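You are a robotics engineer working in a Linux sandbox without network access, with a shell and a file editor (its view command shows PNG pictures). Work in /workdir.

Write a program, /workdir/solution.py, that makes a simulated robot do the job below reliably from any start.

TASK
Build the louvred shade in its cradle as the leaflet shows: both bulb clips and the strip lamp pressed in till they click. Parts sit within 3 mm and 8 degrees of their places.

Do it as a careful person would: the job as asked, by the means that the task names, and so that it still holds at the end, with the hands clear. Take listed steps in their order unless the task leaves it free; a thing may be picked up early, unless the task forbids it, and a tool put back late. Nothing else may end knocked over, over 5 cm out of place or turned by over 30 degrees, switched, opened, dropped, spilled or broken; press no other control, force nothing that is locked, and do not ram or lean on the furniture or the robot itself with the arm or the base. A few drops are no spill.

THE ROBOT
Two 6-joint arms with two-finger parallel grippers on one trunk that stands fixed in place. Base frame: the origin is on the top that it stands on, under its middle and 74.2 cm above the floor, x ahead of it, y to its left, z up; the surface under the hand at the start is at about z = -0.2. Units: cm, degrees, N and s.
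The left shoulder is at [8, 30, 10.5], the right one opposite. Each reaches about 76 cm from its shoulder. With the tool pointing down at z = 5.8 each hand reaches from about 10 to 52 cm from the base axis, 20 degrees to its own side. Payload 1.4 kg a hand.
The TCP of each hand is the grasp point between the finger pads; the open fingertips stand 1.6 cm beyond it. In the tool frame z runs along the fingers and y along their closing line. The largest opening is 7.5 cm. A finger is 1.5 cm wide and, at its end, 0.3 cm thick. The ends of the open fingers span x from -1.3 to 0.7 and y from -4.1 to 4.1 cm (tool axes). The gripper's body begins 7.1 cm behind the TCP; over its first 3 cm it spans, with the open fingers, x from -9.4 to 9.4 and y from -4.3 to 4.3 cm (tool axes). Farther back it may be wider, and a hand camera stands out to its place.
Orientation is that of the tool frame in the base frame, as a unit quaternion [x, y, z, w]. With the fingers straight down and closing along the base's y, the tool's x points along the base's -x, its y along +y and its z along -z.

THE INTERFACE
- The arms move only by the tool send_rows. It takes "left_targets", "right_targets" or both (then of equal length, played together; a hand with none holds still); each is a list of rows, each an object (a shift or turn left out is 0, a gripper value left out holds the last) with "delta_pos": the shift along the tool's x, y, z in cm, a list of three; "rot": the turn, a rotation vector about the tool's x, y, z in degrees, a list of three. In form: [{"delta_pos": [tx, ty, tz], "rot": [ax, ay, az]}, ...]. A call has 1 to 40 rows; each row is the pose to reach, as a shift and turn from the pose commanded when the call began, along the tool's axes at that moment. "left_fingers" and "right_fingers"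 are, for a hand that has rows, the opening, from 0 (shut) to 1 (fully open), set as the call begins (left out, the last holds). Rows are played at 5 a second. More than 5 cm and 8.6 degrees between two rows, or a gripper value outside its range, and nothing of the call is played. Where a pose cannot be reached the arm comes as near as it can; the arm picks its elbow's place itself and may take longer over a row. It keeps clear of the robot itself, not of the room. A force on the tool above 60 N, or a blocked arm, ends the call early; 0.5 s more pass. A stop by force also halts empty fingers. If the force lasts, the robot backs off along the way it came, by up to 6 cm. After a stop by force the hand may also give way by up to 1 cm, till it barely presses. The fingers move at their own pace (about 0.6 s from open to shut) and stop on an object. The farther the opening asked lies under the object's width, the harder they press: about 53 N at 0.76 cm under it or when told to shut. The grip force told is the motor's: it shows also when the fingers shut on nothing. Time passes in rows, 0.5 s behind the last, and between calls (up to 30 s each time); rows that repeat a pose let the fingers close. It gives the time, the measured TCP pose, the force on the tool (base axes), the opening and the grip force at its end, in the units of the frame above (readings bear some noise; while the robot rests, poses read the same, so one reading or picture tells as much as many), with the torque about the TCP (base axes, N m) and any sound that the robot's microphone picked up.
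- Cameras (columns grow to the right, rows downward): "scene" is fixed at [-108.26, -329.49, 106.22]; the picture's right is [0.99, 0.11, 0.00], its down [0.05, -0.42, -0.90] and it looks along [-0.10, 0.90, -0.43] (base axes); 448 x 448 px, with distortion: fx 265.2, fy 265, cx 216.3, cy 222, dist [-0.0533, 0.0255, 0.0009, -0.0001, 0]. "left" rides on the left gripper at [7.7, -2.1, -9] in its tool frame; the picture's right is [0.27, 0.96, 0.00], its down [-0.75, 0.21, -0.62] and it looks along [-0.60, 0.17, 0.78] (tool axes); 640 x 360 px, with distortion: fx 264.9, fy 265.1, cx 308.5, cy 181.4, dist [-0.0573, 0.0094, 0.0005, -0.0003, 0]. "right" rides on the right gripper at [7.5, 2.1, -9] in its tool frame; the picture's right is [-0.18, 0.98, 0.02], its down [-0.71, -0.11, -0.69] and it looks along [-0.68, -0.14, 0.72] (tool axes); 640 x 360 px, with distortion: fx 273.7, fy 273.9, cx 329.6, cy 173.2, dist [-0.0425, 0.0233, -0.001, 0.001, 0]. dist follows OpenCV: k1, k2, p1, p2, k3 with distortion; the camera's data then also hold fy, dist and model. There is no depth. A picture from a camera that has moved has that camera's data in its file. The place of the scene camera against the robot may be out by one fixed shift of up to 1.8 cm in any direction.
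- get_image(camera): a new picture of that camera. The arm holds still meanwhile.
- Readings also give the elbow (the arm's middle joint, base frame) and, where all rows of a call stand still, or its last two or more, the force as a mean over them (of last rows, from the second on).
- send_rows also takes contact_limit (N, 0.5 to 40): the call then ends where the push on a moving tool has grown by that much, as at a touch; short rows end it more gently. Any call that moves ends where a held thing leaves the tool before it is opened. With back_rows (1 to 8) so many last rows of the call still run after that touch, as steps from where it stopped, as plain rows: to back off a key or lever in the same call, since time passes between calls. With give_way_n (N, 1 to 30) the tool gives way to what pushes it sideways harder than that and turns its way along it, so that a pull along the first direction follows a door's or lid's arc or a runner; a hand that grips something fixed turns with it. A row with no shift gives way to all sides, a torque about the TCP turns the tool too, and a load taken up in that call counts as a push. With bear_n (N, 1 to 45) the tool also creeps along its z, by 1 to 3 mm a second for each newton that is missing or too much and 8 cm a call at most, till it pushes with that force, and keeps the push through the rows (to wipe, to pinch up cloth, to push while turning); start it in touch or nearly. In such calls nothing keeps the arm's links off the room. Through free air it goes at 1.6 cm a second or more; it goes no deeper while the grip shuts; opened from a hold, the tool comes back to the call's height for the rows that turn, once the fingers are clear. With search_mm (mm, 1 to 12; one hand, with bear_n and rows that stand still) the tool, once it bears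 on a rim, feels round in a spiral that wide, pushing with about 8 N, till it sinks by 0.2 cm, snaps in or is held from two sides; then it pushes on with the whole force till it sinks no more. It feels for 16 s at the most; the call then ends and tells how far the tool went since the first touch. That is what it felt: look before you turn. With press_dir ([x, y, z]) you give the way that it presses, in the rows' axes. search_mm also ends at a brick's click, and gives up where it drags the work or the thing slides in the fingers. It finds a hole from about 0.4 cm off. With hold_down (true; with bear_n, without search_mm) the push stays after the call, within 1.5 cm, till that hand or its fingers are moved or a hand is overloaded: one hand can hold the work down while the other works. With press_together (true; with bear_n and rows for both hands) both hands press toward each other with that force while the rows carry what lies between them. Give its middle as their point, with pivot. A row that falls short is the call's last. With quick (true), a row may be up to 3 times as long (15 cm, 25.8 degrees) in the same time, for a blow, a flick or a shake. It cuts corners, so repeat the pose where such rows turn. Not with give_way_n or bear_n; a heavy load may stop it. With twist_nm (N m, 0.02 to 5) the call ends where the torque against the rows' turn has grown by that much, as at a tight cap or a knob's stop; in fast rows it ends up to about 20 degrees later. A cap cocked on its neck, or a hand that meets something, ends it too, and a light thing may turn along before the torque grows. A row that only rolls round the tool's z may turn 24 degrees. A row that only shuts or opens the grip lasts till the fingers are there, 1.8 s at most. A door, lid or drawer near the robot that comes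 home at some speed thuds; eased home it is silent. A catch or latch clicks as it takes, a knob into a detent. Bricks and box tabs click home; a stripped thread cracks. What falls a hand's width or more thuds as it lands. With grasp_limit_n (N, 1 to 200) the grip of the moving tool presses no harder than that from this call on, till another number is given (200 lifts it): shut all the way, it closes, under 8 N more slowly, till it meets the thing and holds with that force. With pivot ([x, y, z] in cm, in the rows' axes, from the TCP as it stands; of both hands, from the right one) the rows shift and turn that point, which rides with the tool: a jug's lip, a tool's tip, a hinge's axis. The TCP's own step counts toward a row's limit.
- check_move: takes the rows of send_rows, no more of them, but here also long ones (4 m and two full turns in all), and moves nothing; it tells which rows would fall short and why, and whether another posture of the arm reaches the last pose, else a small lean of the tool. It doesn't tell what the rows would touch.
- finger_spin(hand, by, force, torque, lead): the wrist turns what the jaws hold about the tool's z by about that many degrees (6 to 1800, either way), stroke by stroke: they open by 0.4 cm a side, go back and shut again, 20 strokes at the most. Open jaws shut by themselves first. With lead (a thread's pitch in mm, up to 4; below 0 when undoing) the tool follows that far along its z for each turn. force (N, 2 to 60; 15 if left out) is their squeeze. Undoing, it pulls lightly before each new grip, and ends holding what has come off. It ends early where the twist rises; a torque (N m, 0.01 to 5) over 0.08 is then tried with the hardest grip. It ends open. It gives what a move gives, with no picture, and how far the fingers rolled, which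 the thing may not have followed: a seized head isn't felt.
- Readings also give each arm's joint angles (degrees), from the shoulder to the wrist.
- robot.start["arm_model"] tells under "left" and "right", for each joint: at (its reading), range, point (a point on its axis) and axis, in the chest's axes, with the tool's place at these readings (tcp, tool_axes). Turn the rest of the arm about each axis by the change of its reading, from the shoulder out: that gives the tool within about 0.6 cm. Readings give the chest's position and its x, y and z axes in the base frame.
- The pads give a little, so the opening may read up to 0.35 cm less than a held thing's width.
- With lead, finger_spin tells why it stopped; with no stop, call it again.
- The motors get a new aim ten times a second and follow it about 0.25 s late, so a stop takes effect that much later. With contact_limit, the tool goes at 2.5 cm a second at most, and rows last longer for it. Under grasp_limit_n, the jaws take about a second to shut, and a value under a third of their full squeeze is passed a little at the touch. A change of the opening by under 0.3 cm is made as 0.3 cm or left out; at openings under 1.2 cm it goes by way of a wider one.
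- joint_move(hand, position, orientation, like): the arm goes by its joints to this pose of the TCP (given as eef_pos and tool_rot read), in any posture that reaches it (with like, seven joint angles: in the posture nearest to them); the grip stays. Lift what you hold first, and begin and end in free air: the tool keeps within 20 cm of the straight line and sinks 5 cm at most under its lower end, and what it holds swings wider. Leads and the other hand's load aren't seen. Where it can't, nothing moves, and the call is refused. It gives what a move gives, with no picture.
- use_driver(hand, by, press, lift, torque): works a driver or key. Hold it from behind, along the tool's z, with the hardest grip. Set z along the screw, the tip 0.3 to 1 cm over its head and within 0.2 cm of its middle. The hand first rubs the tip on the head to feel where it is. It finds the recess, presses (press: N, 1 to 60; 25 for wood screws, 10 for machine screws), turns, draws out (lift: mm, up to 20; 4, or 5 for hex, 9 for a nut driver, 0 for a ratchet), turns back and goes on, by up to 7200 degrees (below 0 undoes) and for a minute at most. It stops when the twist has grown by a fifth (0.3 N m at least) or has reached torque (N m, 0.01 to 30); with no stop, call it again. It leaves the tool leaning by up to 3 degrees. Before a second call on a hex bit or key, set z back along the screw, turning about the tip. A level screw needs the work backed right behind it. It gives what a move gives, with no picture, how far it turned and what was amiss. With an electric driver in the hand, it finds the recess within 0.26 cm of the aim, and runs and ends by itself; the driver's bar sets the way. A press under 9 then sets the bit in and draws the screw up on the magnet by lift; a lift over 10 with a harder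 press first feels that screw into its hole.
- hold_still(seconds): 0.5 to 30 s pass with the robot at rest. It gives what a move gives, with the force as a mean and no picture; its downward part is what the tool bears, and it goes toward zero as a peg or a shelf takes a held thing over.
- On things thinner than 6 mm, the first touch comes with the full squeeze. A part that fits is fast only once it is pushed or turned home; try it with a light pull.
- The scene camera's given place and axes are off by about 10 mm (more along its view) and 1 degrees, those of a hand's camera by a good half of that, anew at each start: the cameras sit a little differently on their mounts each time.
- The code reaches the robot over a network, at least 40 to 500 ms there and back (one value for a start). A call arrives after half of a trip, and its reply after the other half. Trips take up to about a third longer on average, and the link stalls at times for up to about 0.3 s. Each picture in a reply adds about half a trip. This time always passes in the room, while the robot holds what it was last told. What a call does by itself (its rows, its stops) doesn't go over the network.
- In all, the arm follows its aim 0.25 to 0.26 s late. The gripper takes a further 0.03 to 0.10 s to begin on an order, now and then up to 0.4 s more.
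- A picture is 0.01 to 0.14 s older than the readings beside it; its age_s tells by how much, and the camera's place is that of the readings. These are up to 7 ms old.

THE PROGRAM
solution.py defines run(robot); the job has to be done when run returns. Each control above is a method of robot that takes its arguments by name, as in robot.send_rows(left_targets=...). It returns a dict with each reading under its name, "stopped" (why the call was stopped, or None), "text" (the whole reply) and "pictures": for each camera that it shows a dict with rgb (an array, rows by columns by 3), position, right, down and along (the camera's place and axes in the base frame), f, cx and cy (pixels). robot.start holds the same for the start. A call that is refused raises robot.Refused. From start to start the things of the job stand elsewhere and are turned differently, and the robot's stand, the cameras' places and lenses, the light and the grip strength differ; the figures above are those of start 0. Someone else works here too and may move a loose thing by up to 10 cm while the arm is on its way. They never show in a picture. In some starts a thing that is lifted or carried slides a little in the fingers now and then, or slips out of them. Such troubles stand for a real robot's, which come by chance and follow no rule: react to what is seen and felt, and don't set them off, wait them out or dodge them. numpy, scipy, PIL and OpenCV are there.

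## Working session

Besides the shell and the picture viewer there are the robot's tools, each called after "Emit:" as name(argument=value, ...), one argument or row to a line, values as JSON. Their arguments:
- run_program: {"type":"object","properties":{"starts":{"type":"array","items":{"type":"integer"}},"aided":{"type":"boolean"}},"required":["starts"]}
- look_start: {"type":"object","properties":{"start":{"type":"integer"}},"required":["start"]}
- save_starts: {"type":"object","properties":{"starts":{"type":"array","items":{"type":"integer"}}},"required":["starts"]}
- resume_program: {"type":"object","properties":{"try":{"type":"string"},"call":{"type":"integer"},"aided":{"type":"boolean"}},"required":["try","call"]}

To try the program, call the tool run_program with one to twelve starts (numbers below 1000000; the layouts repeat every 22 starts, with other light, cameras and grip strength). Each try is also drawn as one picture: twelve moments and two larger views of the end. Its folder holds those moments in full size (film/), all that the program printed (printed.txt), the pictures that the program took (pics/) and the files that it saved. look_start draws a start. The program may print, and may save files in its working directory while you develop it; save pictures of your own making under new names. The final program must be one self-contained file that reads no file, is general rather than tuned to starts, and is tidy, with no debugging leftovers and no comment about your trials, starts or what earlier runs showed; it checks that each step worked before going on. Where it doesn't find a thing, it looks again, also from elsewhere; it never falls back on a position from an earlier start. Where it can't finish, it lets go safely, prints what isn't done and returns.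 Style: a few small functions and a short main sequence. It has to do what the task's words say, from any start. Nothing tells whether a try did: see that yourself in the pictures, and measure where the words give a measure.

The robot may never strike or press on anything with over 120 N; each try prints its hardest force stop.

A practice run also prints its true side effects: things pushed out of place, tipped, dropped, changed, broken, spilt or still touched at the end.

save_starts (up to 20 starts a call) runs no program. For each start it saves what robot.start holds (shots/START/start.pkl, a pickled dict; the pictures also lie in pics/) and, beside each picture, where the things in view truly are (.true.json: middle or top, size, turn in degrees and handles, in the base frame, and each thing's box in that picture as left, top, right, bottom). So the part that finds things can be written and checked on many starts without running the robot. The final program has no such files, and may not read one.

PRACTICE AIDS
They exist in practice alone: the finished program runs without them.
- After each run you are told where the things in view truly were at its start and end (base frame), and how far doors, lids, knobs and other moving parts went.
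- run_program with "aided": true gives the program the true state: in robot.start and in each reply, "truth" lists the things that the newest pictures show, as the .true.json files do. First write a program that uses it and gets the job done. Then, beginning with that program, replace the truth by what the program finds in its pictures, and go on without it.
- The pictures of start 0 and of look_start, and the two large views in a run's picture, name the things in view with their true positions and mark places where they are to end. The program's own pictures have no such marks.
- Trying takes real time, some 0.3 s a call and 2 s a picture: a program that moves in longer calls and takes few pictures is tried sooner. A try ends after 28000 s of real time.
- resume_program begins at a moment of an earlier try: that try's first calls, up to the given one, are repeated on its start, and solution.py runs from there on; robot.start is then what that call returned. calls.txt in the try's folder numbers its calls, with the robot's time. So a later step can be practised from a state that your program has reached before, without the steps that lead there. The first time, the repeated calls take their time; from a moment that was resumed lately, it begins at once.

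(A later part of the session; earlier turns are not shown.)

```bash
cd /workdir && cat src/g_arm.py src/j_move.py src/k_plan.py src/m_main.py
```

```text
# ---------------------------------------------------------------- driving the soft joints

# Why joints trail their aims: the friction and the bias of each (degrees), friction per unit of torque,
# the share of the arm's weight that the motors misjudge, and the load in the hand (N).
LAG_MEAN = np.r_[0.4, 0.25, 0.3, 0.7, 0.68, 0.8, [0] * 6, 0.195, -0.045, 0]
LAG_SPREAD = np.r_[[0.12] * 6, [0.1] * 6, 0.04, 0.03, 0]
LAG_DRIFT = np.r_[[0.01] * 6, [0.025] * 6, 0, 0, 0]
FULL_GAP = 7.5
PARK = (-10, -25, 120, 78, 0, 0)


def rigid(position, axes):
    return pose(position, Rotation.from_matrix(np.transpose(axes)).as_matrix())


class Arm:
    """Moves one arm through true joint angles, aiming ahead by what friction, load and misreading take."""

    def __init__(self, robot, world, side):
        self.robot, self.world, self.side, self.chain = robot, world, side, world.chains[side]
        self.aim = self.chain.read(robot.start)
        self.lag, self.lag_doubt = LAG_MEAN.copy(), np.diag(LAG_SPREAD ** 2)
        self.white, self.clicks, self.snags, self.other, self.rest = 1, 0, [], None, self.mirror(PARK)
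        self.take_in(robot.start)
        picture = robot.start['pictures'][side]
        camera = rigid(picture['position'], [picture[axis] for axis in ('right', 'down', 'along')])
        world.mounts[side] = inv(self.chain.tool(self.aim)) @ camera

    def take_in(self, reply):
        self.reply, self.reading, self.gap = reply, self.chain.read(reply), reply[self.side + '_finger_gap']
        if reply.get('stopped'):
            self.aim = self.reading
        self.squeeze = reply[self.side + '_grip_force']
        self.torque = self.chain.weight(self.reading) - STIFFNESS * (self.aim - self.reading)
        self.clicks += len(re.findall('snap|click', ' '.join(re.findall('heard:.*', reply['text']))))
        self.world.note({**self.world.postures, self.side: (self.reading, self.torque, self.gap)})

    @property
    def q(self):
        return self.reading + self.world.misreading(self.side, self.torque)

    @property
    def tool(self):
        return self.world.pose(self.side)

    @property
    def held(self):
        return next((body for body in self.world.bodies if body.parent == self.side), None)

    def mirror(self, q):
        """The right arm's joint angles q, for this arm."""
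        return np.array(q, float) * [self.chain.sign, 1, 1, 1, self.chain.sign, self.chain.sign]

    def solve(self, T):
        """Joint angles for tool poses, and the degrees that they keep off the limits; below 0 where the tool leans."""
        error = self.world.misreading(self.side, 0)
        q, lean = self.chain.solve(inv(self.world.base(self.side)) @ T, error)
        room = np.minimum(q - error - LOWEST, HIGHEST + error - q).min(-1)
        return q, np.where(room < -1, -99, np.where(lean > 0, -lean, np.maximum(room, 0)))

    def trailing(self, q, way, push=0):
        """How far each joint (rows) trails its aim per unit of each cause, when it slides in the sense `way`."""
        weight = self.chain.weight(q)
        lever = np.degrees(self.chain.screws(q, self.chain.tool(q)[:3, 3])[2]) / 100
        torques = np.c_[way * abs(weight + (push - self.lag[-1]) * lever), weight, lever]
        return np.c_[np.diag(way), np.eye(6), torques / STIFFNESS[:, None]]

    def aim_for(self, q, way, push=0):
        """What to command so that the joints slide to q in the sense `way`, bearing down with push (N)."""
        causes = self.trailing(q, way, push)
        lead = causes @ self.lag - causes[:, -1] * push
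        aim = q - self.world.misreading(self.side, STIFFNESS * (causes[:, -2] - lead)) + lead
        return np.clip(aim, LOWEST - 1.5, HIGHEST + 1.5)

    def learn(self, way):
        causes = self.trailing(self.q, way)
        miss = self.aim - self.reading - causes @ self.lag
        noise = np.where(abs(way) == 1, 0.12 ** 2 + miss ** 2 / 4, 1e6)
        gain = np.linalg.solve(causes @ self.lag_doubt @ causes.T + np.diag(noise), causes @ self.lag_doubt).T
        self.lag = self.lag + gain @ miss
        self.lag_doubt = self.lag_doubt - gain @ causes @ self.lag_doubt + np.diag(LAG_DRIFT ** 2)

    def expect_load(self, newtons):
        self.lag[-1], self.lag_doubt[-1], self.lag_doubt[:, -1] = newtons, 0, 0
        self.lag_doubt[-1, -1] = newtons

    def follow(self, path, push=0, gap=None, free=True):
        """Passes through the joint angles of path, eases to a halt and bears down with push."""
        path, way, aims = [self.q, *path], np.zeros(6), []
        while abs(path[-1] - path[-2]).max() > 1.5:
            step = path[-1] - path[-2]
            path.insert(-1, path[-1] - step * min(0.35, 7 / abs(step).max()))
        for last, q in zip(path, path[1:]):
            way = np.clip(way + (q - last) / 0.06, -1, 1)
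            aims += [self.aim_for(at, way) for at in ([q] if aims else [last, q])]
        self.play(aims + [self.aim_for(q, way, push)] * 2, gap)
        if free:
            self.learn(way)

    def glide(self, *poses, **how):
        """Moves the tool along straight lines through the poses, slowing down towards each."""
        line = [self.tool]
        for T in poses:
            start, move = line[-1], untwist(inv(line[-1]) @ T)
            shares = np.sin(np.linspace(0, np.pi / 2, int(norm(move[:3]) + norm(move[3:]) / 5) + 3)[1:])
            line += [start @ twist(move * share) for share in shares]
        path, room = self.solve(np.array(line[1:]))
        if room[-1] < -20:
            raise Trouble('the place is out of reach')
        self.follow(path, **how)

    def nudge(self, step):
        """Turns some joints a little and slackens them again. Friction keeps the others exactly where they are."""
        way = np.sign(step)
        slack = self.aim_for(self.q, way) - self.aim_for(self.q, 0 * way) - 0.1 * way
        self.play([self.aim + slack + share * step for share in (0, 0.5, 0.8, 1, 1, 1)] + [self.aim + step])

    def relax(self):
        self.follow([self.q], free=False)

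    def grip(self, gap):
        self.play([self.aim] * 4, gap)

    def play(self, aims, gap=None):
        """Sends the aims as rows. It is trouble if the robot stops the call."""
        steps = [self.aim]
        for aim in aims:
            count = int(np.abs(aim - steps[-1]).max() / 7) + 1
            while not self.fits_rows(np.linspace(steps[-1], aim, count + 1)):
                count += 1 + count // 4
            steps += list(np.linspace(steps[-1], aim, count + 1)[1:])
        fingers = {} if gap is None else {self.side + '_fingers': float(np.clip(gap / FULL_GAP, 0, 1))}
        for i in range(1, len(steps), 40):
            back = inv(self.chain.tool(self.aim))
            moves = [untwist(back @ self.chain.tool(q)).tolist() for q in steps[i:i + 40]]
            rows = [{'delta_pos': move[:3], 'rot': move[3:]} for move in moves]
            reply = self.robot.send_rows(**{self.side + '_targets': rows}, **fingers)
            self.aim = steps[i:i + 40][-1]
            self.take_in(reply)
            if reply['stopped']:
                self.other.take_in(reply)
                raise Trouble(reply['stopped'])
            if 'out of reach' in reply['text']:
                self.settle()
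                if abs(self.aim - steps[-1]).max() > 3:
                    raise Trouble('the arm fell short')

    def fits_rows(self, aims):
        poses = [self.chain.tool(q) for q in aims]
        moves = [inv(a) @ b for a, b in zip(poses, poses[1:])]
        return all(norm(T[:3, 3]) < 4.5 and np.trace(T) > 2 + 2 * np.cos(np.radians(8.2)) for T in moves)

    def settle(self):
        """Rows are relative to the last command, so this gives the arm a known one: where it stands."""
        self.aim = np.clip(self.reading, LOWEST, HIGHEST)
        T = self.chain.tool(self.aim)
        self.take_in(self.robot.joint_move(
            hand=self.side, position=T[:3, 3].tolist(), orientation=Rotation.from_matrix(T[:3, :3]).as_quat().tolist(),
            like=self.reply[self.side + '_joint angles']))

    def look(self):
        picture = self.robot.get_image(camera=self.side)['pictures'][self.side]
        return View(self.side, picture, self.world.postures, self.white)


# ---------------------------------------------------------------- moving about without touching anything

ELBOW_ROOM = 1.5


def bulk(arm, path, gap):
    """The solids of the hand and of what it holds, each with its poses along a path of joint angles."""
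    world = arm.world
    links = world.base(arm.side) @ np.array([arm.chain.links(q) for q in path])
    tools = links[:, 5] @ pose(TOOL)
    solids = [(shape, tools @ shift(y=direction * gap / 2)) for direction, shape in HAND.items()]
    solids += [(CAMERA, tools @ world.mount(arm.side)), (WRIST_MOTOR, links[:, 3])]
    if arm.held:
        solids.append((arm.held.shape, tools @ inv(arm.tool) @ world.sized_pose(arm.held)))
    return solids


class Space:
    """The obstacles around one arm: the table, the things but for one, and the other arm."""

    def __init__(self, arm, but=None, alone=False):
        self.arm, world = arm, arm.world
        self.obstacles = [(b.shape, np.linalg.inv(world.sized_pose(b)))
                          for b in world.located() if b is not but and b.parent not in SIDES]
        if not alone:
            self.obstacles.append((IDLE_ARM, turn('z', arm.rest[0]) @ pose(-arm.chain.base * [1, -1, 1])))

    def around(self, shape, poses, reach):
        return np.min([apart(shape, back @ poses, other, reach) for other, back in self.obstacles], 0)

    def clearances(self, path, gap, reach=ELBOW_ROOM):
        """The free room, up to reach, around each solid of the hand (rows) at each point of the path."""
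        return np.array([np.minimum(self.around(shape, poses, reach), apply_each(poses, shape.corners)[..., 2].min(1))
                         for shape, poses in bulk(self.arm, path, gap)])

    def route(self, goal, gap):
        """Joint angles to pass through to goal, with as much room on the way as at its ends."""
        start, random, best = self.arm.q, np.random.default_rng(0), (-np.inf, None)
        ends = self.clearances([start, goal], gap)
        for trial in range(60):
            vias = np.array([start, goal]) - np.eye(1, 6, 1) * min(7 * trial, 28)
            if trial > 4:
                vias += random.normal(size=(2, 6)) * [15, 10, 12, 12, 8, 40] * min(trial / 15, 1.5)
                vias = np.clip(vias, LOWEST + 5, HIGHEST - 5)
            vias[:, 1] = np.maximum(vias[:, 1], -40)
            corners = [start, *vias, goal]
            path = np.vstack([along(a, b, 4) for a, b in zip(corners, corners[1:])])
            need = np.min([ends[:, [i]] + norm(path - q) / 30 for i, q in enumerate((start, goal))], 0)
            spare = (self.clearances(path, gap) - np.minimum(need, ELBOW_ROOM)).min()
            best = max(best, (spare, corners[1:] if trial else [goal]), key=lambda b: b[0])
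            if spare > -0.3 - trial / 100:
                break
        log('route', trial, best[0]) if trial > 4 else 0
        if best[0] < -1.3:
            raise Trouble('there is no free way')
        return best[1]


def travel(arm, goal, gap=None):
    if abs(goal - arm.q).max() > 1 or gap is not None:
        arm.follow(Space(arm).route(goal, max(gap or 0, arm.gap)), gap=gap)


def park(arm):
    if abs(arm.q - arm.rest).max() > 5:
        travel(arm, arm.rest, None if arm.held else 0)


def sightings(view, cameras, points):
    """How well a camera like that of the view sees each point (columns) from each of the poses (rows)."""
    local = apply_each(np.linalg.inv(cameras), points)
    free = sample(view.edges[3], view.pixels(local)) * view.shows(local)
    return free * (cameras[:, 2, 3:] / norm(local)) ** 2 * np.minimum(1, 28 / norm(local))


def scan(arms, models, points, views, most):
    """Adds views until the points have been seen several times. models holds a view of each camera."""
    world, views, random = arms[0].world, list(views), np.random.default_rng(int(arms[0].reply['clock']))
    choices, worth = [], []
    for arm in arms:
        pool = random.uniform([-95, -28, 60, 35, -40, -105], [95, 40, 130, 82, 40, 105], (1200, 6))
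        tools = world.base(arm.side) @ np.array([arm.chain.tool(q) for q in pool])
        high = tools[:, 2, 3] > 10
        choices += [(arm, q) for q in pool[high]]
        worth.append(sightings(models[arm.side], tools[high] @ world.mount(arm.side), points))
    worth, chosen, spaces = np.vstack(worth), [], {arm: Space(arm) for arm in arms}
    seen = sum((sightings(models[v.side], world.pose(v)[None], points)[0] for v in views), np.zeros(len(points)))
    while len(chosen) < most and (gain := (worth * np.exp(-seen)).mean(1)).max() > 0.015:
        i = gain.argmax()
        arm, q = choices[i]
        if spaces[arm].clearances([q], 0, 3).min() > 2.5:
            chosen.append(choices[i])
            seen = seen + worth[i]
        worth[i] = 0
    log('scan', len(chosen), np.percentile(seen, [0, 10, 50]))
    for arm, q in sorted(chosen, key=lambda c: (c[0].side, c[1][5])):
        with contextlib.suppress(Trouble):
            park(arm.other)
            travel(arm, q, 0)
            views.append(arm.look())
    return views


# ---------------------------------------------------------------- choosing grips

Plan = collections.namedtuple('Plan', 'cost arm grip opening goal')
STAND_OFF = 4.0


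def approach(T):
    """The tool pose from which the hand looks at a grip and goes in."""
    return shift(z=STAND_OFF / 2) @ T @ shift(z=-STAND_OFF / 2)


def strain(arm, tools, rise, least):
    """The cost of holding the tool at poses, with the least room for the joints, and of lifting it by rise."""
    room, above = arm.solve(np.array([tools, shift(z=rise) @ tools]))[1]
    cost = 150 / np.maximum(np.minimum(room, above + 10), 6) + 3 * np.maximum(6 - room, 0) - np.minimum(above, 0)
    cost += sum(20 * np.exp(-np.sum(((tools - T) / [0.6, 0.6, 0.6, 7]) ** 2, (1, 2))) for T in arm.snags)
    return np.where((room > least) & (above > -9), cost, np.inf)


def pick_room(space, T, width):
    """The cost of the lack of room for taking something at the tool pose T, and the best opening."""
    path, room = space.arm.solve(np.array([shift(z=0.2) @ T, shift(z=0.8) @ T @ shift(z=-0.8), approach(T)]))
    costs = []
    for extra, risk in ((2, 0), (1.2, 3), (0.7, 12)):
        opening = min(width + extra, FULL_GAP)
        free = space.clearances(path, opening)[:5].min(1)
        fingers, rest = free[:2].min(), free[2:].min()
        cost = 40 * max(0.4 - fingers, 0) + 15 * (ELBOW_ROOM - rest) if fingers > 0.03 and rest > 0.4 else np.inf
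        costs.append((cost + risk if room.min() > -12 else np.inf, opening))
        if fingers > 0.35 or rest <= 0.4:
            break
    return min(costs)


def place_room(space, T, width):
    free = space.clearances([space.arm.solve(T)[0]], width + 0.2)[:5, 0]
    fingers, rest = free[:2].min(), free[2:].min()
    return 150 * max(0.2 - fingers, 0) + 15 * (ELBOW_ROOM - rest) if fingers > -0.06 and rest > 0.4 else np.inf


def best_plan(arms, part, T, goals, rise, held=None, effort=40):
    """The cheapest way to take the part at T and hold it at one of the goals, given as (cost, pose); or None.

    held is the plan by which the part is in a hand already.
    """
    world, options, picks, best = arms[0].world, [], {}, None
    grips = [Grip(scaled(g.pose, world.scale), g.width * world.scale, g.cost) for g in part.kind.grips]
    if held:
        arms, grips = [held.arm], [held.grip._replace(pose=inv(T) @ held.arm.tool)]
        picks[held.arm, 0] = 0, held.opening
    holds, spaces = np.array([g.pose for g in grips]), {arm: Space(arm, but=part) for arm in arms}
    fees, targets = map(np.array, zip(*goals))
    for arm in arms:
        outmost = np.vstack([HAND[0].corners, apply(world.mount(arm.side), CAMERA.corners)])
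        taking = [0] if held else strain(arm, T @ holds, 3, -5 if part.shape.radius < 8 else 0) + [g.cost for g in grips]
        for i in np.nonzero(np.isfinite(taking) & ((T @ holds)[:, 2, 2] < -0.55))[0]:
            tools = targets @ holds[i]
            lean = np.degrees(np.arccos(np.clip(-tools[:, 2, 2], -1, 1)))
            js = np.nonzero((lean < 56) & ((tools[:, 2, :3] @ outmost.T).min(1) + tools[:, 2, 3] > 0.5))[0]
            swing = abs(arm.solve(tools[js])[0] - arm.solve(T @ holds[i])[0]).max(1)
            costs = taking[i] + strain(arm, tools[js], rise, 3) + lean[js] / 5 + swing / 30 + fees[js]
            options += [(cost, arm, i, j) for cost, j in zip(costs, js) if cost < np.inf]
    for cost, arm, i, j in sorted(options, key=lambda o: o[0]):
        if best and (cost > best.cost or effort < 0):
            break
        if (arm, i) not in picks:
            picks[arm, i] = pick_room(spaces[arm], T @ holds[i], grips[i].width)
        cost += picks[arm, i][0]
        if cost < (best.cost if best else np.inf):
            cost, effort = cost + place_room(spaces[arm], goals[j][1] @ holds[i], grips[i].width), effort - 1
            if cost < (best.cost if best else np.inf):
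                best = Plan(cost, arm, grips[i], picks[arm, i][1], goals[j][1])
    return best


def free_spots(space, part, points):
    """Those of the points on the table that are near the part and leave room for it, as (cost, point)."""
    room = space.around(CLIP.shape, np.array([pose(p) for p in points]), 7)
    cost = 2 * (7 - room) + norm(points - space.arm.world.middle(part)) / 6
    return [(cost[i], points[i]) for i in np.argsort(cost)[:40] if room[i] > min(part.shape.radius, 5)]


def resting_places(arms, part, points, rests):
    """Poses, as (cost, pose), in which the part can be set down in one of the rests, given as (cost, pose)."""
    space = Space(arms[0], but=part, alone=True)
    places = [(a + b, pose(point) @ turn('z', yaw) @ scaled(rest, space.arm.world.scale))
              for a, point in free_spots(space, part, points) for b, rest in rests for yaw in range(0, 360, 30)]
    if part.shape.radius < 5 or not places:
        return places
    room = space.around(part.shape, np.array([T for _, T in places]), 1)
    return [place for place, free in zip(places, room) if free >= 1]


def run(robot):
    bench, done = Bench(robot), 0
    try:
        bench.survey()
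        bench.make_room()
        for _, alike in itertools.groupby(SEATS, key=lambda seat: seat.kind):
            indices = range(done, done + len(list(alike)))
            bench.assign(indices)
            for i in indices:
                Fitting(bench, bench.parts[i], SEATS[i]).run()
                done += 1
        views = bench.overview()
        for part, seat in zip(bench.parts, SEATS):
            Fitting(bench, part, seat).error(views)
    except (Trouble, robot.Refused) as trouble:
        print(f'Stopped, because {trouble}. Not fitted:', ', '.join(seat.kind.name for seat in SEATS[done:]))
    for arm in bench.arms:
        with contextlib.suppress(Trouble):
            park(arm)
```

```bash
cd /workdir && cat src/c_parts.py src/e_view.py src/f_world.py
```

```text
# ---------------------------------------------------------------- the kit at scale 1, and the robot's body

PIN_X, CHEEK_X, LOUVRE_XS = 11.0, 13.11, (-8, -4.8, -1.6, 1.6, 4.8, 8)
RIM, SLOT_FLOOR, PIN_TOP = 5.58, 4.37, 1.52


def trough_shape():
    arc = [(np.sin(a), np.cos(a)) for a in np.radians(np.arange(0, 91, 18))]
    bend = [slab((-14, 14), [(1.85 + r * s, 2.35 - r * c) for s, c in pair for r in (2.35, 2.05)])
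            for pair in zip(arc, arc[1:])]
    wall = (3.9, 4.2)
    teeth = [box(xs, wall, (SLOT_FLOOR, RIM))
             for xs in ((-1.435, 1.435), (1.765, 4.635), (4.965, 7.835), (8.165, 12.645), (13.575, 14))]
    pin = np.vstack([circle(PIN_X, 0, z, r) for z, r in ((0.3, 0.29), (1.2, 0.29), (PIN_TOP, 0.17))])
    return Shape([box((-14, 14), (-1.85, 1.85), (0, 0.3)), *mirrored('xy', *teeth[1:]), *mirrored('x', pin),
                  *mirrored('y', *bend, box((-14, 14), wall, (2.35, SLOT_FLOOR)), teeth[0])])


def cradle_shape():
    post = slab((7.42, 9.59), [(4.31, 1.03), (5.59, 1.03), (5.59, 4.47), (4.59, 4.47), (4.31, 3.93)])
    stop = slab((-2.38, 2.38), [(14.12, 1.03), (15.2, 1.03), (15.2, 3.07), (14.4, 3.07), (14.12, 2.52)])
    return Shape([box((-15.2, 15.2), (-5.59, 5.59), (0, 1.03)), *mirrored('xy', post),
                  *mirrored('x', stop[:, [1, 0, 2]])],
                 [circle(x, y, 1.03, 0.315) for x in (-12.52, 0, 12.52) for y in (-4.6, 4.6)])


def plate(thickness, *halves):
    """An upright plate made of the given half outlines and their mirror images."""
    return Shape([np.vstack(mirrored('y', slab((-thickness / 2, thickness / 2), half))) for half in halves])


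def finger_shape(direction):
    cuts = [box(xs, ys, [z]) * [1, direction, 1] for z, xs, ys in (
        (1.35, (-0.58, 0.59), (-0.05, 0.28)), (-1.27, (-2.98, 0.6), (0.09, 0.75)),
        (-4.95, (-6.35, 0.6), (0.3, 2.29)), (-5, (-8.8, 0.6), (0.4, 2.3)), (-7.1, (-9.2, 0.6), (0.4, 2.5)))]
    return Shape([np.vstack(cuts[:2]), np.vstack(cuts[1:3])], plain=[np.vstack(cuts[2:])])


def pinches(point, axis, width, depth, tilts, cost=0):
    """Grips that close along an axis of a part, with the fingertips reaching depth beyond the point."""
    upright = {'x': turn('z', 90), 'y': np.eye(4), 'z': turn('z', 90) @ turn('x', 90)}[axis]
    return [Grip(pose(point) @ upright @ turn('y', 180 + tilt) @ turn('z', flip) @ shift(z=depth - FINGER_TIP),
                 width, cost + (abs(tilt) if len(tilts) < 12 else 0) / 3) for tilt in tilts for flip in (0, 180)]


Grip = collections.namedtuple('Grip', 'pose width cost')


class Kind:
    """A sort of thing: its shape and colour, how it may lie, how it is gripped, and turns that leave it the same."""

    def __init__(self, name, shape, warmth=(), lightness=(0, 9), rests=(), grips=(), rolls=(0,)):
        self.name, self.shape, self.warmth, self.lightness, self.grips = name, shape, warmth, lightness, grips
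        self.rests = [lying(shape, T) for T in (np.eye(4), *rests)]
        self.twins = [turn('z', yaw) @ turn('x', roll) for yaw in (0, 180) for roll in rolls]


FINGER_TIP = 1.4
LEANING, ALL_ROUND = range(-40, 41, 10), range(-180, 180, 10)
NEUTRAL, WARM = (-0.09, 0.1), (0.05, 1)

TROUGH = Kind('trough', trough_shape(), WARM,
              grips=[g for y in (-4.05, 4.05) for g in pinches((0, y, RIM - 1), 'y', 0.3, 1.4, LEANING)])
REFLECTOR = Kind('reflector', Shape(
    [box((-12.4, 12.4), (-1.6, 1.6), (0, 0.1)),
     *mirrored('y', slab((-9.5, 9.5), [(1.6, 0), (2.49, 1.26), (2.39, 1.32), (1.53, 0.1)]))],
    mirrored('x', circle(PIN_X, 0, 0.1, 0.35))), NEUTRAL, (1.2, 9),
    grips=[g._replace(cost=g.cost + 3 * abs(x * np.sign(g.pose[0, 0]) - 6))
           for x in (-6, 0, 6) for g in pinches((x, 0, 1.26), 'y', 4.98, 0.5, LEANING)])
CLIP = Kind('clip', Shape(
    [box((-0.88, 0.88), (-1.38, 1.38), (0, 1.32)), *mirrored('y', box((-0.88, 0.88), (0.7, 1.38), (1.32, 2.87)))],
    step=0.1), NEUTRAL, (0.1, 2.2), [turn('y', 90), turn('x', 90), turn('x', 180)],
    pinches((0, 0, 1.6), 'y', 2.76, 0.45, ALL_ROUND, 5) + pinches((0, 0, 1.6), 'y', 2.76, 0.7, (-10, 0, 10))
    + pinches((0, 0, 0.8), 'x', 1.76, 0.45, ALL_ROUND, 25)
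    + [g for y in (-0.9, 0.9) for g in pinches((0, y, 1.43), 'z', 2.87, 0.45, ALL_ROUND, 30)])
LAMP = Kind('lamp', Shape([rod((-9.8, 0.8), (-9.43, 1.25), (9.43, 1.25), (9.8, 0.8)),
                           *mirrored('x', rod((9.8, 0.6), (11.57, 0.6)))]), NEUTRAL, (1.2, 9),
            [turn('y', 4), turn('y', 8)],
            [Grip(turn('x', roll) @ g.pose, g.width, g.cost + abs(roll) / 8) for roll in LEANING
             for x in (-3.5, 0, 3.5) for g in pinches((x, 0, 0), 'y', 2.5, 0.85 - abs(roll) / 90, LEANING, 7 * abs(x))],
            range(-50, 51, 10))
LAMP.rests.append(shift(z=2.2))
CHEEK = Kind('cheek', plate(0.78, [(4.68, 4.02), (4.68, 5.92), (4.05, 6.55)],
                            [(1.87, 0), (2.82, 0.25), (3.52, 0.95), (3.77, 1.9), (3.77, 4.02)]), WARM,
             rests=[turn('y', 90)], grips=pinches((0, 0, 5.55), 'x', 0.78, 1.1, LEANING))
LOUVRE = Kind('louvre', plate(0.2, [(4.68, 0.42), (4.68, 2.58), (4.4, 2.86)], [(3.63, 0), (3.83, 0.42)]), (0.15, 1),
              rests=[turn('y', 90)], grips=pinches((0, 0, 1.9), 'x', 0.2, 1, LEANING))
CRADLE = Kind('cradle', cradle_shape(), WARM)
RACK = Kind('rack', Shape([box((-12, 12), (-4, 4), (0, 0.4)), *mirrored('y', box((-12, 12), (2.5, 3.5), (0.4, 1.6)))]))
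RACK_SLOTS = {CHEEK: (-10.5, 10.5), LOUVRE: (-7.5, -4.5, -1.5, 1.5, 4.5, 7.5)}
FULL_RACK = Kind('rack', Shape(RACK.shape.solids + [solid + [x, 0, 0.41] for kind, xs in RACK_SLOTS.items()
                                                    for x in xs for solid in kind.shape.solids]), WARM)
PACKET = Kind('packet', Shape([box((-5, 5), (-2.4, 2.4), (0, 2.8))]), (-1, -0.13), rests=[turn('x', 90), turn('y', 90)])
# Things to keep off: the row of easels before the back wall, a side wall, the mast with the arms' feet, a parked arm.
EASEL = Kind('easel', Shape([], plain=[box((-90, 90), (19, 60), (0, 90))] + [
    slab(xs, [(0.3, 0), (19, 26), (60, 0)]) for xs in ((-90, -44), (-23.5, 23.5), (44, 90))]))
WALL = Kind('wall', Shape([], plain=[box((0, 40), (-90, 90), (0, 90))]))
FEET = Kind('feet', Shape([], plain=[box((-9, 5.5), (-7, 7), (0, 10)), box((-9, 4.5), (-5.5, 5.5), (9, 70)),
                                     *mirrored('y', box((2, 10.5), (19, 41), (0, 1)), box((0, 12), (24, 36), (1, 16)))]))
IDLE_ARM = Shape([], plain=[box((-16, 28), (-7.5, 7.5), (0, 45))])
HAND = {1: finger_shape(1), -1: finger_shape(-1),
        0: Shape([], plain=[box((-9.4, 0.6), (-5, 5), (-8.8, -6.3)), box((-8.5, -1.5), (-3, 3), (-20, -8.8))])}
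WRIST_MOTOR = Shape([], plain=[box((-9.7, 3.5), (-3.5, 3.5), (-3.5, 10.8))])
CAMERA = Shape([], plain=[box((-1.4, 1.4), (-1.4, 1.4), (-2.4, 0.6))])


# ---------------------------------------------------------------- pictures

OPPONENT = np.float32([[0.33, 0.34, 0.33], [0.9, -0.9, 0], [0.35, 0.35, -0.7]])


def sample(image, uv):
    uv = uv.astype(np.float32)
    out = cv2.remap(image, uv.reshape(len(uv), -1, 2), None, cv2.INTER_LINEAR)
    return out.reshape(uv.shape[:-1] + image.shape[2:])


class View:
    """One picture of a hand camera, with the state of both arms when it was taken."""

    def __init__(self, side, picture, postures, white=1):
        self.side, self.postures = side, postures
        self.rgb = np.asarray(picture['rgb'], np.uint8)
        self.grey = white * np.percentile(self.rgb[::4, ::4].mean(2), 50)
        self.focal = np.array([picture['f'], picture.get('fy', picture['f'])])
        self.centre = np.array([picture['cx'], picture['cy']])
        self.lens = np.array(picture.get('dist', [0] * 5), float)
        self.size = np.array(self.rgb.shape[1::-1])
        self.wobble, self.edges = np.zeros(12), None
        colour = cv2.GaussianBlur(cv2.transform(self.rgb.astype(np.float32), 32 * OPPONENT), (0, 0), 0.7)
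        self.colour = colour.astype(np.int16)
        self.grain = np.percentile(norm(cv2.Sobel(colour, -1, 1, 0, scale=1 / 8)[::3, ::3]), 40) + 5

    def pixels(self, points):
        """Where points, given in the camera's axes, show in the picture."""
        xy = np.clip(points[..., :2] / np.maximum(points[..., 2:], 0.01), -1.8, 1.8)
        k1, k2, p1, p2, _ = self.lens
        r2 = np.minimum(np.sum(xy * xy, -1, keepdims=True), 3)
        bend = 1 + k1 * r2 + k2 * r2 * r2 + 2 * (xy @ [p2, p1])[..., None]
        return (xy * bend + r2 * [p2, p1]) * self.focal + self.centre

    def shows(self, points):
        uv = self.pixels(points)
        return (points[..., 2] > 2) & np.all((uv > 3) & (uv < self.size - 4), -1)

    def rays(self, uv):
        xy = cv2.undistortPoints(((uv - self.centre) / self.focal)[:, None], np.eye(3), self.lens)
        return unit(np.c_[xy[:, 0], np.ones(len(uv))])

    def edges_near(self, uv, normal, reach):
        """Offsets (px) and clearness (0 to 1) of the picture's edges along each point's normal."""
        tangent = normal[:, ::-1] * [1, -1]
        steps = np.arange(-reach - 2, reach + 3)
        grid = (uv[:, None, None] + steps[:, None, None] * normal[:, None, None]
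                + np.array([-1.5, 0, 1.5])[:, None] * tangent[:, None, None])
        before, on, after = np.moveaxis(sample(self.colour, grid).astype(np.float32), 2, 0)
        profile = before + on + after
        across, lengthwise = norm(profile[:, 2:] - profile[:, :-2]) / 6, norm(after - before)[:, 2:-2] / 3
        left, mid, right = across[:, :-2], across[:, 1:-1], across[:, 2:]
        strength = np.maximum(mid - 1.3 * lengthwise, 0) * ((mid > left) & (mid >= right))
        offset = steps[2:-2] + np.clip(0.5 * (right - left) / (2 * mid - left - right + 1e-6), -0.5, 0.5)
        clear = strength ** 2 / (strength ** 2 + (3 * self.grain) ** 2)
        best = np.argsort(-clear, 1)[:, :2 + reach // 2]
        return np.take_along_axis(offset, best, 1), np.take_along_axis(clear, best, 1)


# ---------------------------------------------------------------- the estimate of arms and things

SIDES = ('left', 'right')
# Errors of an arm: joint offsets, sag per N m, gear play, shift of its base, camera mount, finger gap.
OFFSET, SAG, PLAY, BASE, MOUNT, GAP = (slice(*s) for s in ((0, 6), (6, 12), (12, 18), (18, 21), (21, 27), (27, 28)))
ARM_MEAN = np.r_[[0] * 6, [0.04] * 3, [0.25] * 3, [0.13] * 6, [0] * 9, -0.12]
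ARM_SPREAD = np.r_[[1.5] * 3, [3] * 3, [0.03] * 3, [0.15] * 3, [0.08] * 6, [0.2] * 3, 0.5, 0.5, 1, [0.5] * 3, 0.03]
WOBBLE = np.tile([0.04, 0.04, 0.04, 0.08, 0.08, 0.08], 2)    # joint error of a single picture


def spin_matrix(T):
    """How shifts and turns (degrees) along the axes of T move a body, about the origin (6 x 6)."""
    R = T[:3, :3]
    return np.block([[R, np.radians(cross(T[:3, 3], R.T).T)], [np.zeros((3, 3)), np.radians(R)]])


class Body:
    """A thing whose pose is kept relative to its parent: another body, a hand's side, or None."""

    def __init__(self, kind, index):
        self.kind, self.shape, self.index = kind, kind and kind.shape, index
        self.parent = self.home = self.size = None


class Jaw:
    """A finger, or with no direction the body of the gripper."""

    def __init__(self, side, direction, shape):
        self.side, self.direction, self.shape, self.size = side, direction, shape, 1


class World:
    """Mean and covariance of the arms' errors, the kit's scale and the poses of the bodies.

    Poses are in the table's frame, on which the robot's stand sits a little high or askew.
    """

    def __init__(self):
        self.chains = {side: Chain(side) for side in SIDES}
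        self.mounts, self.postures, self.known, self.bodies = {}, {}, {}, []
        self.x = np.r_[1, ARM_MEAN, ARM_MEAN]
        self.P = np.diag(np.r_[0.05, ARM_SPREAD, ARM_SPREAD] ** 2)
        self.errors = {side: 1 + len(ARM_MEAN) * i + np.arange(len(ARM_MEAN)) for i, side in enumerate(SIDES)}
        self.jaws = {side: [Jaw(side, d, shape) for d, shape in HAND.items()] for side in SIDES}
        self.stand = self.add(None)
        self.put(self.stand, None, shift(z=0.4), [0.001, 0.001, 0.6, 0.5, 0.5, 0.001])

    def add(self, kind):
        self.bodies.append(Body(kind, len(self.x) + np.arange(6)))
        self.x = np.pad(self.x, (0, 6))
        self.P = np.pad(self.P, (0, 6))
        self.P[-6:, -6:] = np.eye(6)
        self.known = {}
        return self.bodies[-1]

    def put(self, body, parent, T, spread, frame=None):
        """Takes the body to be at T, riding on parent, give or take spread."""
        body.parent, body.home = parent, inv(self.pose(parent)) @ T
        self.x[body.index], self.known = 0, {}
        self.P[body.index, :] = self.P[:, body.index] = 0
        self.loosen(body, spread, frame)

    def loosen(self, body, spread, frame=None):
        """Adds doubt about a body's pose: shifts and turns along the frame, by default a level one at its middle."""
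        frame = pose(self.middle(body)) if frame is None else frame
        root = np.linalg.solve(spin_matrix(self.pose(body)), spin_matrix(frame)) * spread
        self.P[np.ix_(body.index, body.index)] += root @ root.T

    def middle(self, body):
        return apply(self.pose(body), body.shape.middle * self.size(body) if body.shape else np.zeros(3))

    def save(self):
        return self.x.copy(), self.P.copy(), [(b.parent, b.home, b.size) for b in self.bodies]

    def restore(self, saved):
        self.x, self.P, self.known = saved[0].copy(), saved[1].copy(), {}
        for body, state in zip(self.bodies, saved[2]):
            body.parent, body.home, body.size = state

    def note(self, postures):
        self.postures, self.known = postures, {}

    @property
    def scale(self):
        return self.x[0]

    def size(self, thing):
        return thing.size or self.scale

    def sized_pose(self, thing):
        return self.pose(thing) * np.r_[[self.size(thing)] * 3, 1]

    def located(self):
        return [b for b in self.bodies if b.shape and b.home is not None]

    def solids(self):
        return self.located() + sum(self.jaws.values(), [])

    def misreading(self, side, load):
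        """True joint angles minus their readings."""
        e = self.x[self.errors[side]]
        return e[OFFSET] + e[SAG] * load + e[PLAY] * np.tanh(load / 0.2)

    def base(self, side):
        return self.pose(self.stand) @ pose(self.x[self.errors[side][BASE]])

    def mount(self, side):
        return self.mounts[side] @ twist(self.x[self.errors[side][MOUNT]])

    def pose(self, thing, view=None):
        """Pose of a body, a jaw, a side's tool or a view's camera: now, or when the view was taken."""
        return self.linearised(thing, view)[0]

    def linearised(self, thing, view):
        """Pose of a thing, and its motion per unit of the state and of the view's wobble."""
        if (thing, view) not in self.known:
            self.known[thing, view] = self.derive(thing, view)
        T, J = self.known[thing, view]
        return T, J.copy()

    def derive(self, thing, view):
        postures = view.postures if view else self.postures
        if thing is None:
            return np.eye(4), np.zeros((6, len(self.x) + 12))
        if isinstance(thing, Body):
            T, J = self.linearised(thing.parent, view)
            T = T @ thing.home @ pose(self.x[thing.index[:3]])
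            J[:, thing.index] = spin_matrix(T)
            return T @ twist(self.x[thing.index] * [0, 0, 0, 1, 1, 1]), J
        if isinstance(thing, View):
            T, J = self.linearised(thing.side, thing)
            T = T @ self.mount(thing.side)
            J[:, self.errors[thing.side][MOUNT]] = spin_matrix(T)
            return T, J
        if isinstance(thing, Jaw):
            T, J = self.linearised(thing.side, view)
            i = self.errors[thing.side][GAP][0]
            J[:3, i] = T[:3, 1] * thing.direction / 2
            return T @ shift(y=thing.direction * (postures[thing.side][2] + self.x[i]) / 2), J
        (q, load, _), index, own = postures[thing], self.errors[thing], 6 * SIDES.index(thing) + np.arange(6)
        q = q + self.misreading(thing, load) + (view.wobble[own] if view else 0)
        base, J = self.base(thing), self.linearised(self.stand, None)[1]
        S = spin_matrix(base) @ self.chains[thing].screws(q)
        J[:, index[OFFSET]] = J[:, len(self.x) + own] = S
        J[:, index[SAG]], J[:, index[PLAY]], J[:3, index[BASE]] = S * load, S * np.tanh(load / 0.2), base[:3, :3]
        return base @ self.chains[thing].tool(q), J

    def in_sight(self, view, points, own=None, solids=None):
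        """Which of the points are in the picture and not hidden."""
        C = self.pose(view)
        seen = view.shows(apply(inv(C), points))
        for thing in self.solids() if solids is None else solids:
            if seen.any():
                back, size = inv(self.pose(thing, view)), self.size(thing)
                margin = 0.06 if isinstance(thing, Jaw) and thing is not own else -0.02
                seen[seen] = ~thing.shape.hides(apply(back, C[:3, 3]) / size, apply(back, points[seen]) / size, margin)
        return seen

    def adjust(self, views, measure, blurs):
        """Moves the estimate to agree with the views. measure(blur) gives the evidence for one round."""
        n, prior, certainty = len(self.x), self.x.copy(), np.linalg.inv(self.P)
        columns = {v: np.r_[:n, n + 12 * i:n + 12 * i + 12] for i, v in enumerate(views)}
        for blur in blurs:
            evidence = measure(blur)
            for fade in (1, 0.8, 0.6):
                H = np.diag(np.r_[np.zeros(n), np.tile(WOBBLE ** -2, len(views))])
                H[:n, :n] = certainty
                g = H @ np.concatenate([prior - self.x] + [-v.wobble for v in views])
                for item in evidence:
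                    rows, misses, motions = item.equations(self, blur * fade)
                    A = np.zeros((rows.shape[1], len(H)))
                    for view, motion in motions:
                        A[:, columns[view]] += motion
                    used = np.nonzero(A.any(0))[0]
                    A = A[:, used]
                    H[np.ix_(used, used)] += A.T @ (rows.T @ rows) @ A
                    g[used] += A.T @ (rows.T @ misses)
                step = np.linalg.solve(H, g)
                self.x, self.known = self.x + step[:n], {}
                for view in views:
                    view.wobble = view.wobble + step[columns[view][n:]]
        self.P = np.linalg.inv(H)[:n, :n]

    def fit(self, views, things, blurs=(4, 2, 1.2)):
        def measure(blur):
            outlines = [Outline(self, v, t, int(2.5 * blur) + 1) for v in views for t in things]
            return [o for o in outlines if len(o.points) > 5]
        self.adjust(views, measure, blurs)

    def adopt(self, view):
        """Makes the joint errors found in a fresh view those of the arm."""
        own, index = 6 * SIDES.index(view.side) + np.arange(6), self.errors[view.side][OFFSET]
        self.x[index] += view.wobble[own]
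        self.P[index, index] += WOBBLE[own] ** 2
        view.wobble, self.known = np.zeros(12), {}

    def support(self, views, thing):
        """How well the pictures bear out the thing's edges (0 by chance, 1 at best)."""
        marks = np.concatenate([Outline(self, v, thing, 6).marks() for v in views])
        return marks.sum() / (len(marks) + 10)


class Outline:
    """Evidence: the visible edge points of a thing in one view, and the picture's edges near them."""

    def __init__(self, world, view, thing, reach):
        self.view, self.thing = view, thing
        shape, size = thing.shape, world.size(thing)
        T = world.pose(thing, view)
        M = inv(world.pose(view)) @ T
        i = shape.facing(inv(M)[:3, 3] / size)
        uv = view.pixels(apply(M, shape.points[i] * size))
        run = view.pixels(apply(M, (shape.points[i] + shape.tangents[i] * shape.step) * size)) - uv
        keep = np.diff(np.cumsum(np.minimum(norm(run) / 3, 1)).astype(int), prepend=0) > 0
        keep[keep] = world.in_sight(view, apply(T, shape.points[i[keep]] * size), thing)
        self.points, self.uv, self.normal = shape.points[i[keep]], uv[keep], unit(run[keep])[:, ::-1] * [1, -1]
        self.offset = self.clear = np.zeros((0, 1))
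        if keep.any():
            self.offset, self.clear = view.edges_near(self.uv, self.normal, reach)

    def marks(self):
        hit = np.max(self.clear * np.exp(-0.5 * self.offset ** 2), 1)
        return hit - 0.2 * (self.clear.sum(1) - hit)

    def equations(self, world, blur):
        (C, camera_motion), (T, motion) = world.linearised(self.view, None), world.linearised(self.thing, self.view)
        arm = self.points @ T[:3, :3].T
        points = arm * world.size(self.thing) + T[:3, 3]
        local = apply(inv(C), points)
        miss = self.offset - np.sum((self.view.pixels(local) - self.uv) * self.normal, 1)[:, None]
        odds = self.clear * np.exp(-0.5 * (miss / blur) ** 2)
        total = odds.sum(1) + 1e-9
        trust = total / (total + 0.25)
        weight = np.sqrt(trust / (1.5 + trust.sum() / 100)) / max(0.6 * blur, 0.6)
        slope = self.normal * self.view.focal / local[:, 2:]
        slope = np.c_[slope, -np.sum(slope * local[:, :2], 1) / local[:, 2]] @ C[:3, :3].T
        rows = np.c_[slope, cross(points, slope), np.sum(slope * arm, 1)]
        growth = np.eye(1, motion.shape[1]) * (self.thing.size is None)
        return (rows * weight[:, None], np.sum(odds * miss, 1) / total * weight,
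                [(self.view, np.vstack([motion - camera_motion, growth]))])


class Overlap:
    """Evidence: rays of two views that point at the same spots, and so have to meet."""

    def __init__(self, views, rays):
        self.views, self.rays = views, rays

    def equations(self, world, blur):
        (A, motion_a), (B, motion_b) = (world.linearised(v, None) for v in self.views)
        a, b, t = self.rays[0] @ A[:3, :3].T, self.rays[1] @ B[:3, :3].T, A[:3, 3] - B[:3, 3]
        per_pixel = np.hypot(norm(cross(a, t)), norm(cross(b, t))) / self.views[0].focal[0]
        n = cross(a, b)
        miss = n @ t / per_pixel
        n -= np.outer(n @ t, t) / (t @ t)
        weight = 1 / (1 + (miss / blur) ** 2) / max(blur, 0.6)
        rows = np.c_[n, cross(a, cross(b, t)) + cross(A[:3, 3], n)] * (weight / per_pixel)[:, None]
        return rows, -miss * weight, list(zip(self.views, (motion_a, -motion_b)))
```

```bash
cd /workdir && cat dev/ed.py | head -60; cat dev/build.py; cat src/h_calib.py; cat dev/p; cat dev/l
```

```text
import re,glob
def path(f): return glob.glob(f'/workdir/src/{f}_*.py')[0] if len(f)==1 else f
def sub(f,a,b,n=1):
    f=path(f); s=open(f).read(); assert a in s,(f,a); open(f,'w').write(s.replace(a,b,n))
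def redef(f,name,new):
    """replace the def/class called name by new"""
    f=path(f); L=open(f).read().split('\n'); I=[i for i,l in enumerate(L) if re.match(rf'\s*(def|class) {name}\b',l)]; assert len(I)==1,(name,I); i=I[0]
    ind=len(L[i])-len(L[i].lstrip()); j=i+1
    while j<len(L) and (not L[j].strip() or len(L[j])-len(L[j].lstrip())>ind): j+=1
    if new:
        while not L[j-1].strip(): j-=1
    L[i:j]=new.strip('\n').split('\n') if new else []; open(f,'w').write('\n'.join(L))
"""build.py final | dev [k=v ...] [ck=runs/xxx:i]"""
import sys,glob,re,base64,os
os.chdir('/workdir')
src=''.join(open(f).read() for f in sorted(glob.glob('src/*.py')))
if sys.argv[1]=='final':
    src=''.join(l for l in src.splitlines(True) if not re.match(r'\s*log(_\w+)?[( ]',l))
else:
    DEV={}
    for a in sys.argv[2:]:
        k,v=a.split('=')
        if k=='ck':
            r,i=v.split(':'); f=glob.glob(f'runs/{r}/ck{i}_*.pkl')[0]
            DEV.update({'from':int(i),'call':int(f.split('_')[-1][:-4]),'state':base64.b64encode(open(f,'rb').read()).decode()}); print('resume',r,DEV['call'])
        elif k=='x': src+='\n'+open(v).read()
        else: DEV[k]=eval(v)
    src="import os; os.environ['OPENBLAS_NUM_THREADS']='1'\n"+src+open('dev/rec.py').read()+f'DEV = {DEV!r}\n'
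compile(src,'solution.py','exec'); open('solution.py','w').write(src)
# ---------------------------------------------------------------- calibration from overlapping pictures

SLOPE = np.array([0, 1, -0.73])    # across the leaflet


def beside_hand(world, view, margin):
    """Mask of the pixels that stay margin pixels clear of the camera's own hand."""
    w, h = view.size // 8
    uv = np.mgrid[:h, :w][::-1].reshape(2, -1).T * 8 + 3.5
    points = apply(world.pose(view), 30 * view.rays(np.clip(uv, 6, view.size - 7)))
    seen = world.in_sight(view, points, solids=world.jaws[view.side]).reshape(h, w).astype(np.uint8)
    return cv2.erode(cv2.resize(seen, tuple(view.size)), np.ones((2 * margin + 1,) * 2))


def features(world, view):
    grey = np.uint8(255 * (cv2.cvtColor(view.rgb, cv2.COLOR_RGB2GRAY) / 255) ** 0.6)
    sift = cv2.SIFT_create(800, contrastThreshold=0.012, edgeThreshold=8, enable_precise_upscale=True)
    keys, looks = sift.detectAndCompute(grey, beside_hand(world, view, 12))
    if len(keys) < 10:
        return None
    return view.rays(np.array([k.pt for k in keys])), np.sqrt(looks / looks.sum(1, keepdims=True))


def match(world, views, found):
    """The overlap of two views, if enough of their features agree."""
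    (a, looks_a), (b, looks_b) = found
    A, B = (world.pose(v) for v in views)
    baseline = A[:3, 3] - B[:3, 3]
    skew = cross(a @ A[:3, :3].T, baseline).astype(np.float32) @ (B[:3, :3] @ b.T).astype(np.float32)
    alike = (looks_a @ looks_b.T) * (abs(skew) < 2 + 0.15 * norm(baseline))
    i, j = np.arange(len(a)), alike.argmax(1)
    best, mutual = alike[i, j], alike.argmax(0)[j] == i
    alike[i, j] = 0
    good = mutual & (best > 0.85) & (1 - best < 0.62 * (1 - alike.max(1))) & (norm(a - b[j]) > 0.04)
    a, b = a[good], b[j[good]]
    if len(a) < 12:
        return None
    agree = cv2.findEssentialMat(a[:, :2] / a[:, 2:], b[:, :2] / b[:, 2:], np.eye(3), cv2.USAC_MAGSAC, 0.99, 0.004)[1]
    if agree is not None and agree.sum() >= max(11, 0.4 * len(a)):
        return Overlap(views, [rays[agree.ravel() > 0] for rays in (a, b)])


def calibrate(world, arms, views):
    """Finds the errors of arms and cameras. Returns where the features in the views lie."""
    found = {v: f for v in views if (f := features(world, v))}
    overlaps = [o for pair in itertools.combinations(found, 2) if (o := match(world, pair, [found[v] for v in pair]))]
    world.adjust(views, lambda blur: overlaps, (30, 10, 3, 1))
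    for arm in arms:
        own = [v for v in views if v.side == arm.side]
        world.fit(own[1:7:2], world.jaws[arm.side][:2], (8, 4, 2, 1.2))
        grey = np.median([np.median(v.rgb[beside_hand(world, v, 0) == 0], 0) for v in own], 0)
        arm.white = grey / grey.mean()
        for view in own:
            view.grey = view.grey * arm.white
    return np.vstack([meeting_points(world, o) for o in overlaps])


def meeting_points(world, overlap):
    A, B = (world.pose(v) for v in overlap.views)
    a, b, baseline = overlap.rays[0] @ A[:3, :3].T, overlap.rays[1] @ B[:3, :3].T, B[:3, 3] - A[:3, 3]
    n = cross(a, b)
    distance = np.sum(cross(baseline, b) * n, 1) / norm(n) ** 2
    return (A[:3, 3] + a * distance[:, None])[(abs(unit(n) @ baseline) < 0.2) & (norm(n) > 0.15) & (distance > 0)]


def easel_pose(points, yaws, near):
    """The middle of the foot of the leaflet: of the steep slope with the most features, the part near a place."""
    points, votes = points[points[:, 2] > 2], []
    for yaw in yaws:
        feet = np.sort(apply(turn('z', -yaw), points) @ SLOPE)
        count = np.searchsorted(feet, feet + 0.3) - np.searchsorted(feet, feet - 0.3)
        votes.append((count.max(), yaw, feet[count.argmax()]))
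    _, yaw, foot = max(votes)
    points, near = (apply(turn('z', -yaw), p) for p in (points, near))
    xs = points[(abs(points @ SLOPE - foot) < 0.6) & (abs(points[:, 0] - near[0]) < 32), 0]
    return turn('z', yaw) @ shift(np.percentile([*xs, near[0]], [3, 97]).mean(), foot)


#!/bin/bash
# p run.. : compact summary of insertions
for r in "$@"; do echo "-- $r"; awk '/===/{printf "\n%s %s: ", $1,substr($4,1,4); k=0;c=0} / peck /{k++} / down /{gsub(/[][]|T\(|\)/,""); if(k<4) printf "p%d y%s/%s z%s/%s ", k,$4,$10,$5,$11} / check /{gsub(/[][]|T\(|\)/,""); if(c!=$1&&!($3=="trough"&&$1>300)) printf "| v%s %s (%s %s %s) T %s %s %s ", $4,$5,$7,$8,$9,$10,$11,$12; c=$1}' runs/$r/log.txt | sed 's/-\?0\.00/0/g; s/\b0\././g' | tail -n +${FROM:-2} | cut -c1-180; echo; done
#!/bin/bash
# l run from to [grep -v pattern]
awk -v a=$2 -v b=$3 '$1>=a && $1<=b' /workdir/runs/$1/log.txt | grep -v "head pan" | grep -Ev "${4:-XXXX}" | uniq | head -${5:-60} | cut -c1-170 | sed 's/-0\.00/0/g; s/0\.00/0/g; s/-0\.0\b/0/g; s/\b0\.0\b/0/g; s/\b0\./\./g; s/ \[\]//; s/\[0 0 0 0 0 0\]/=/'
```

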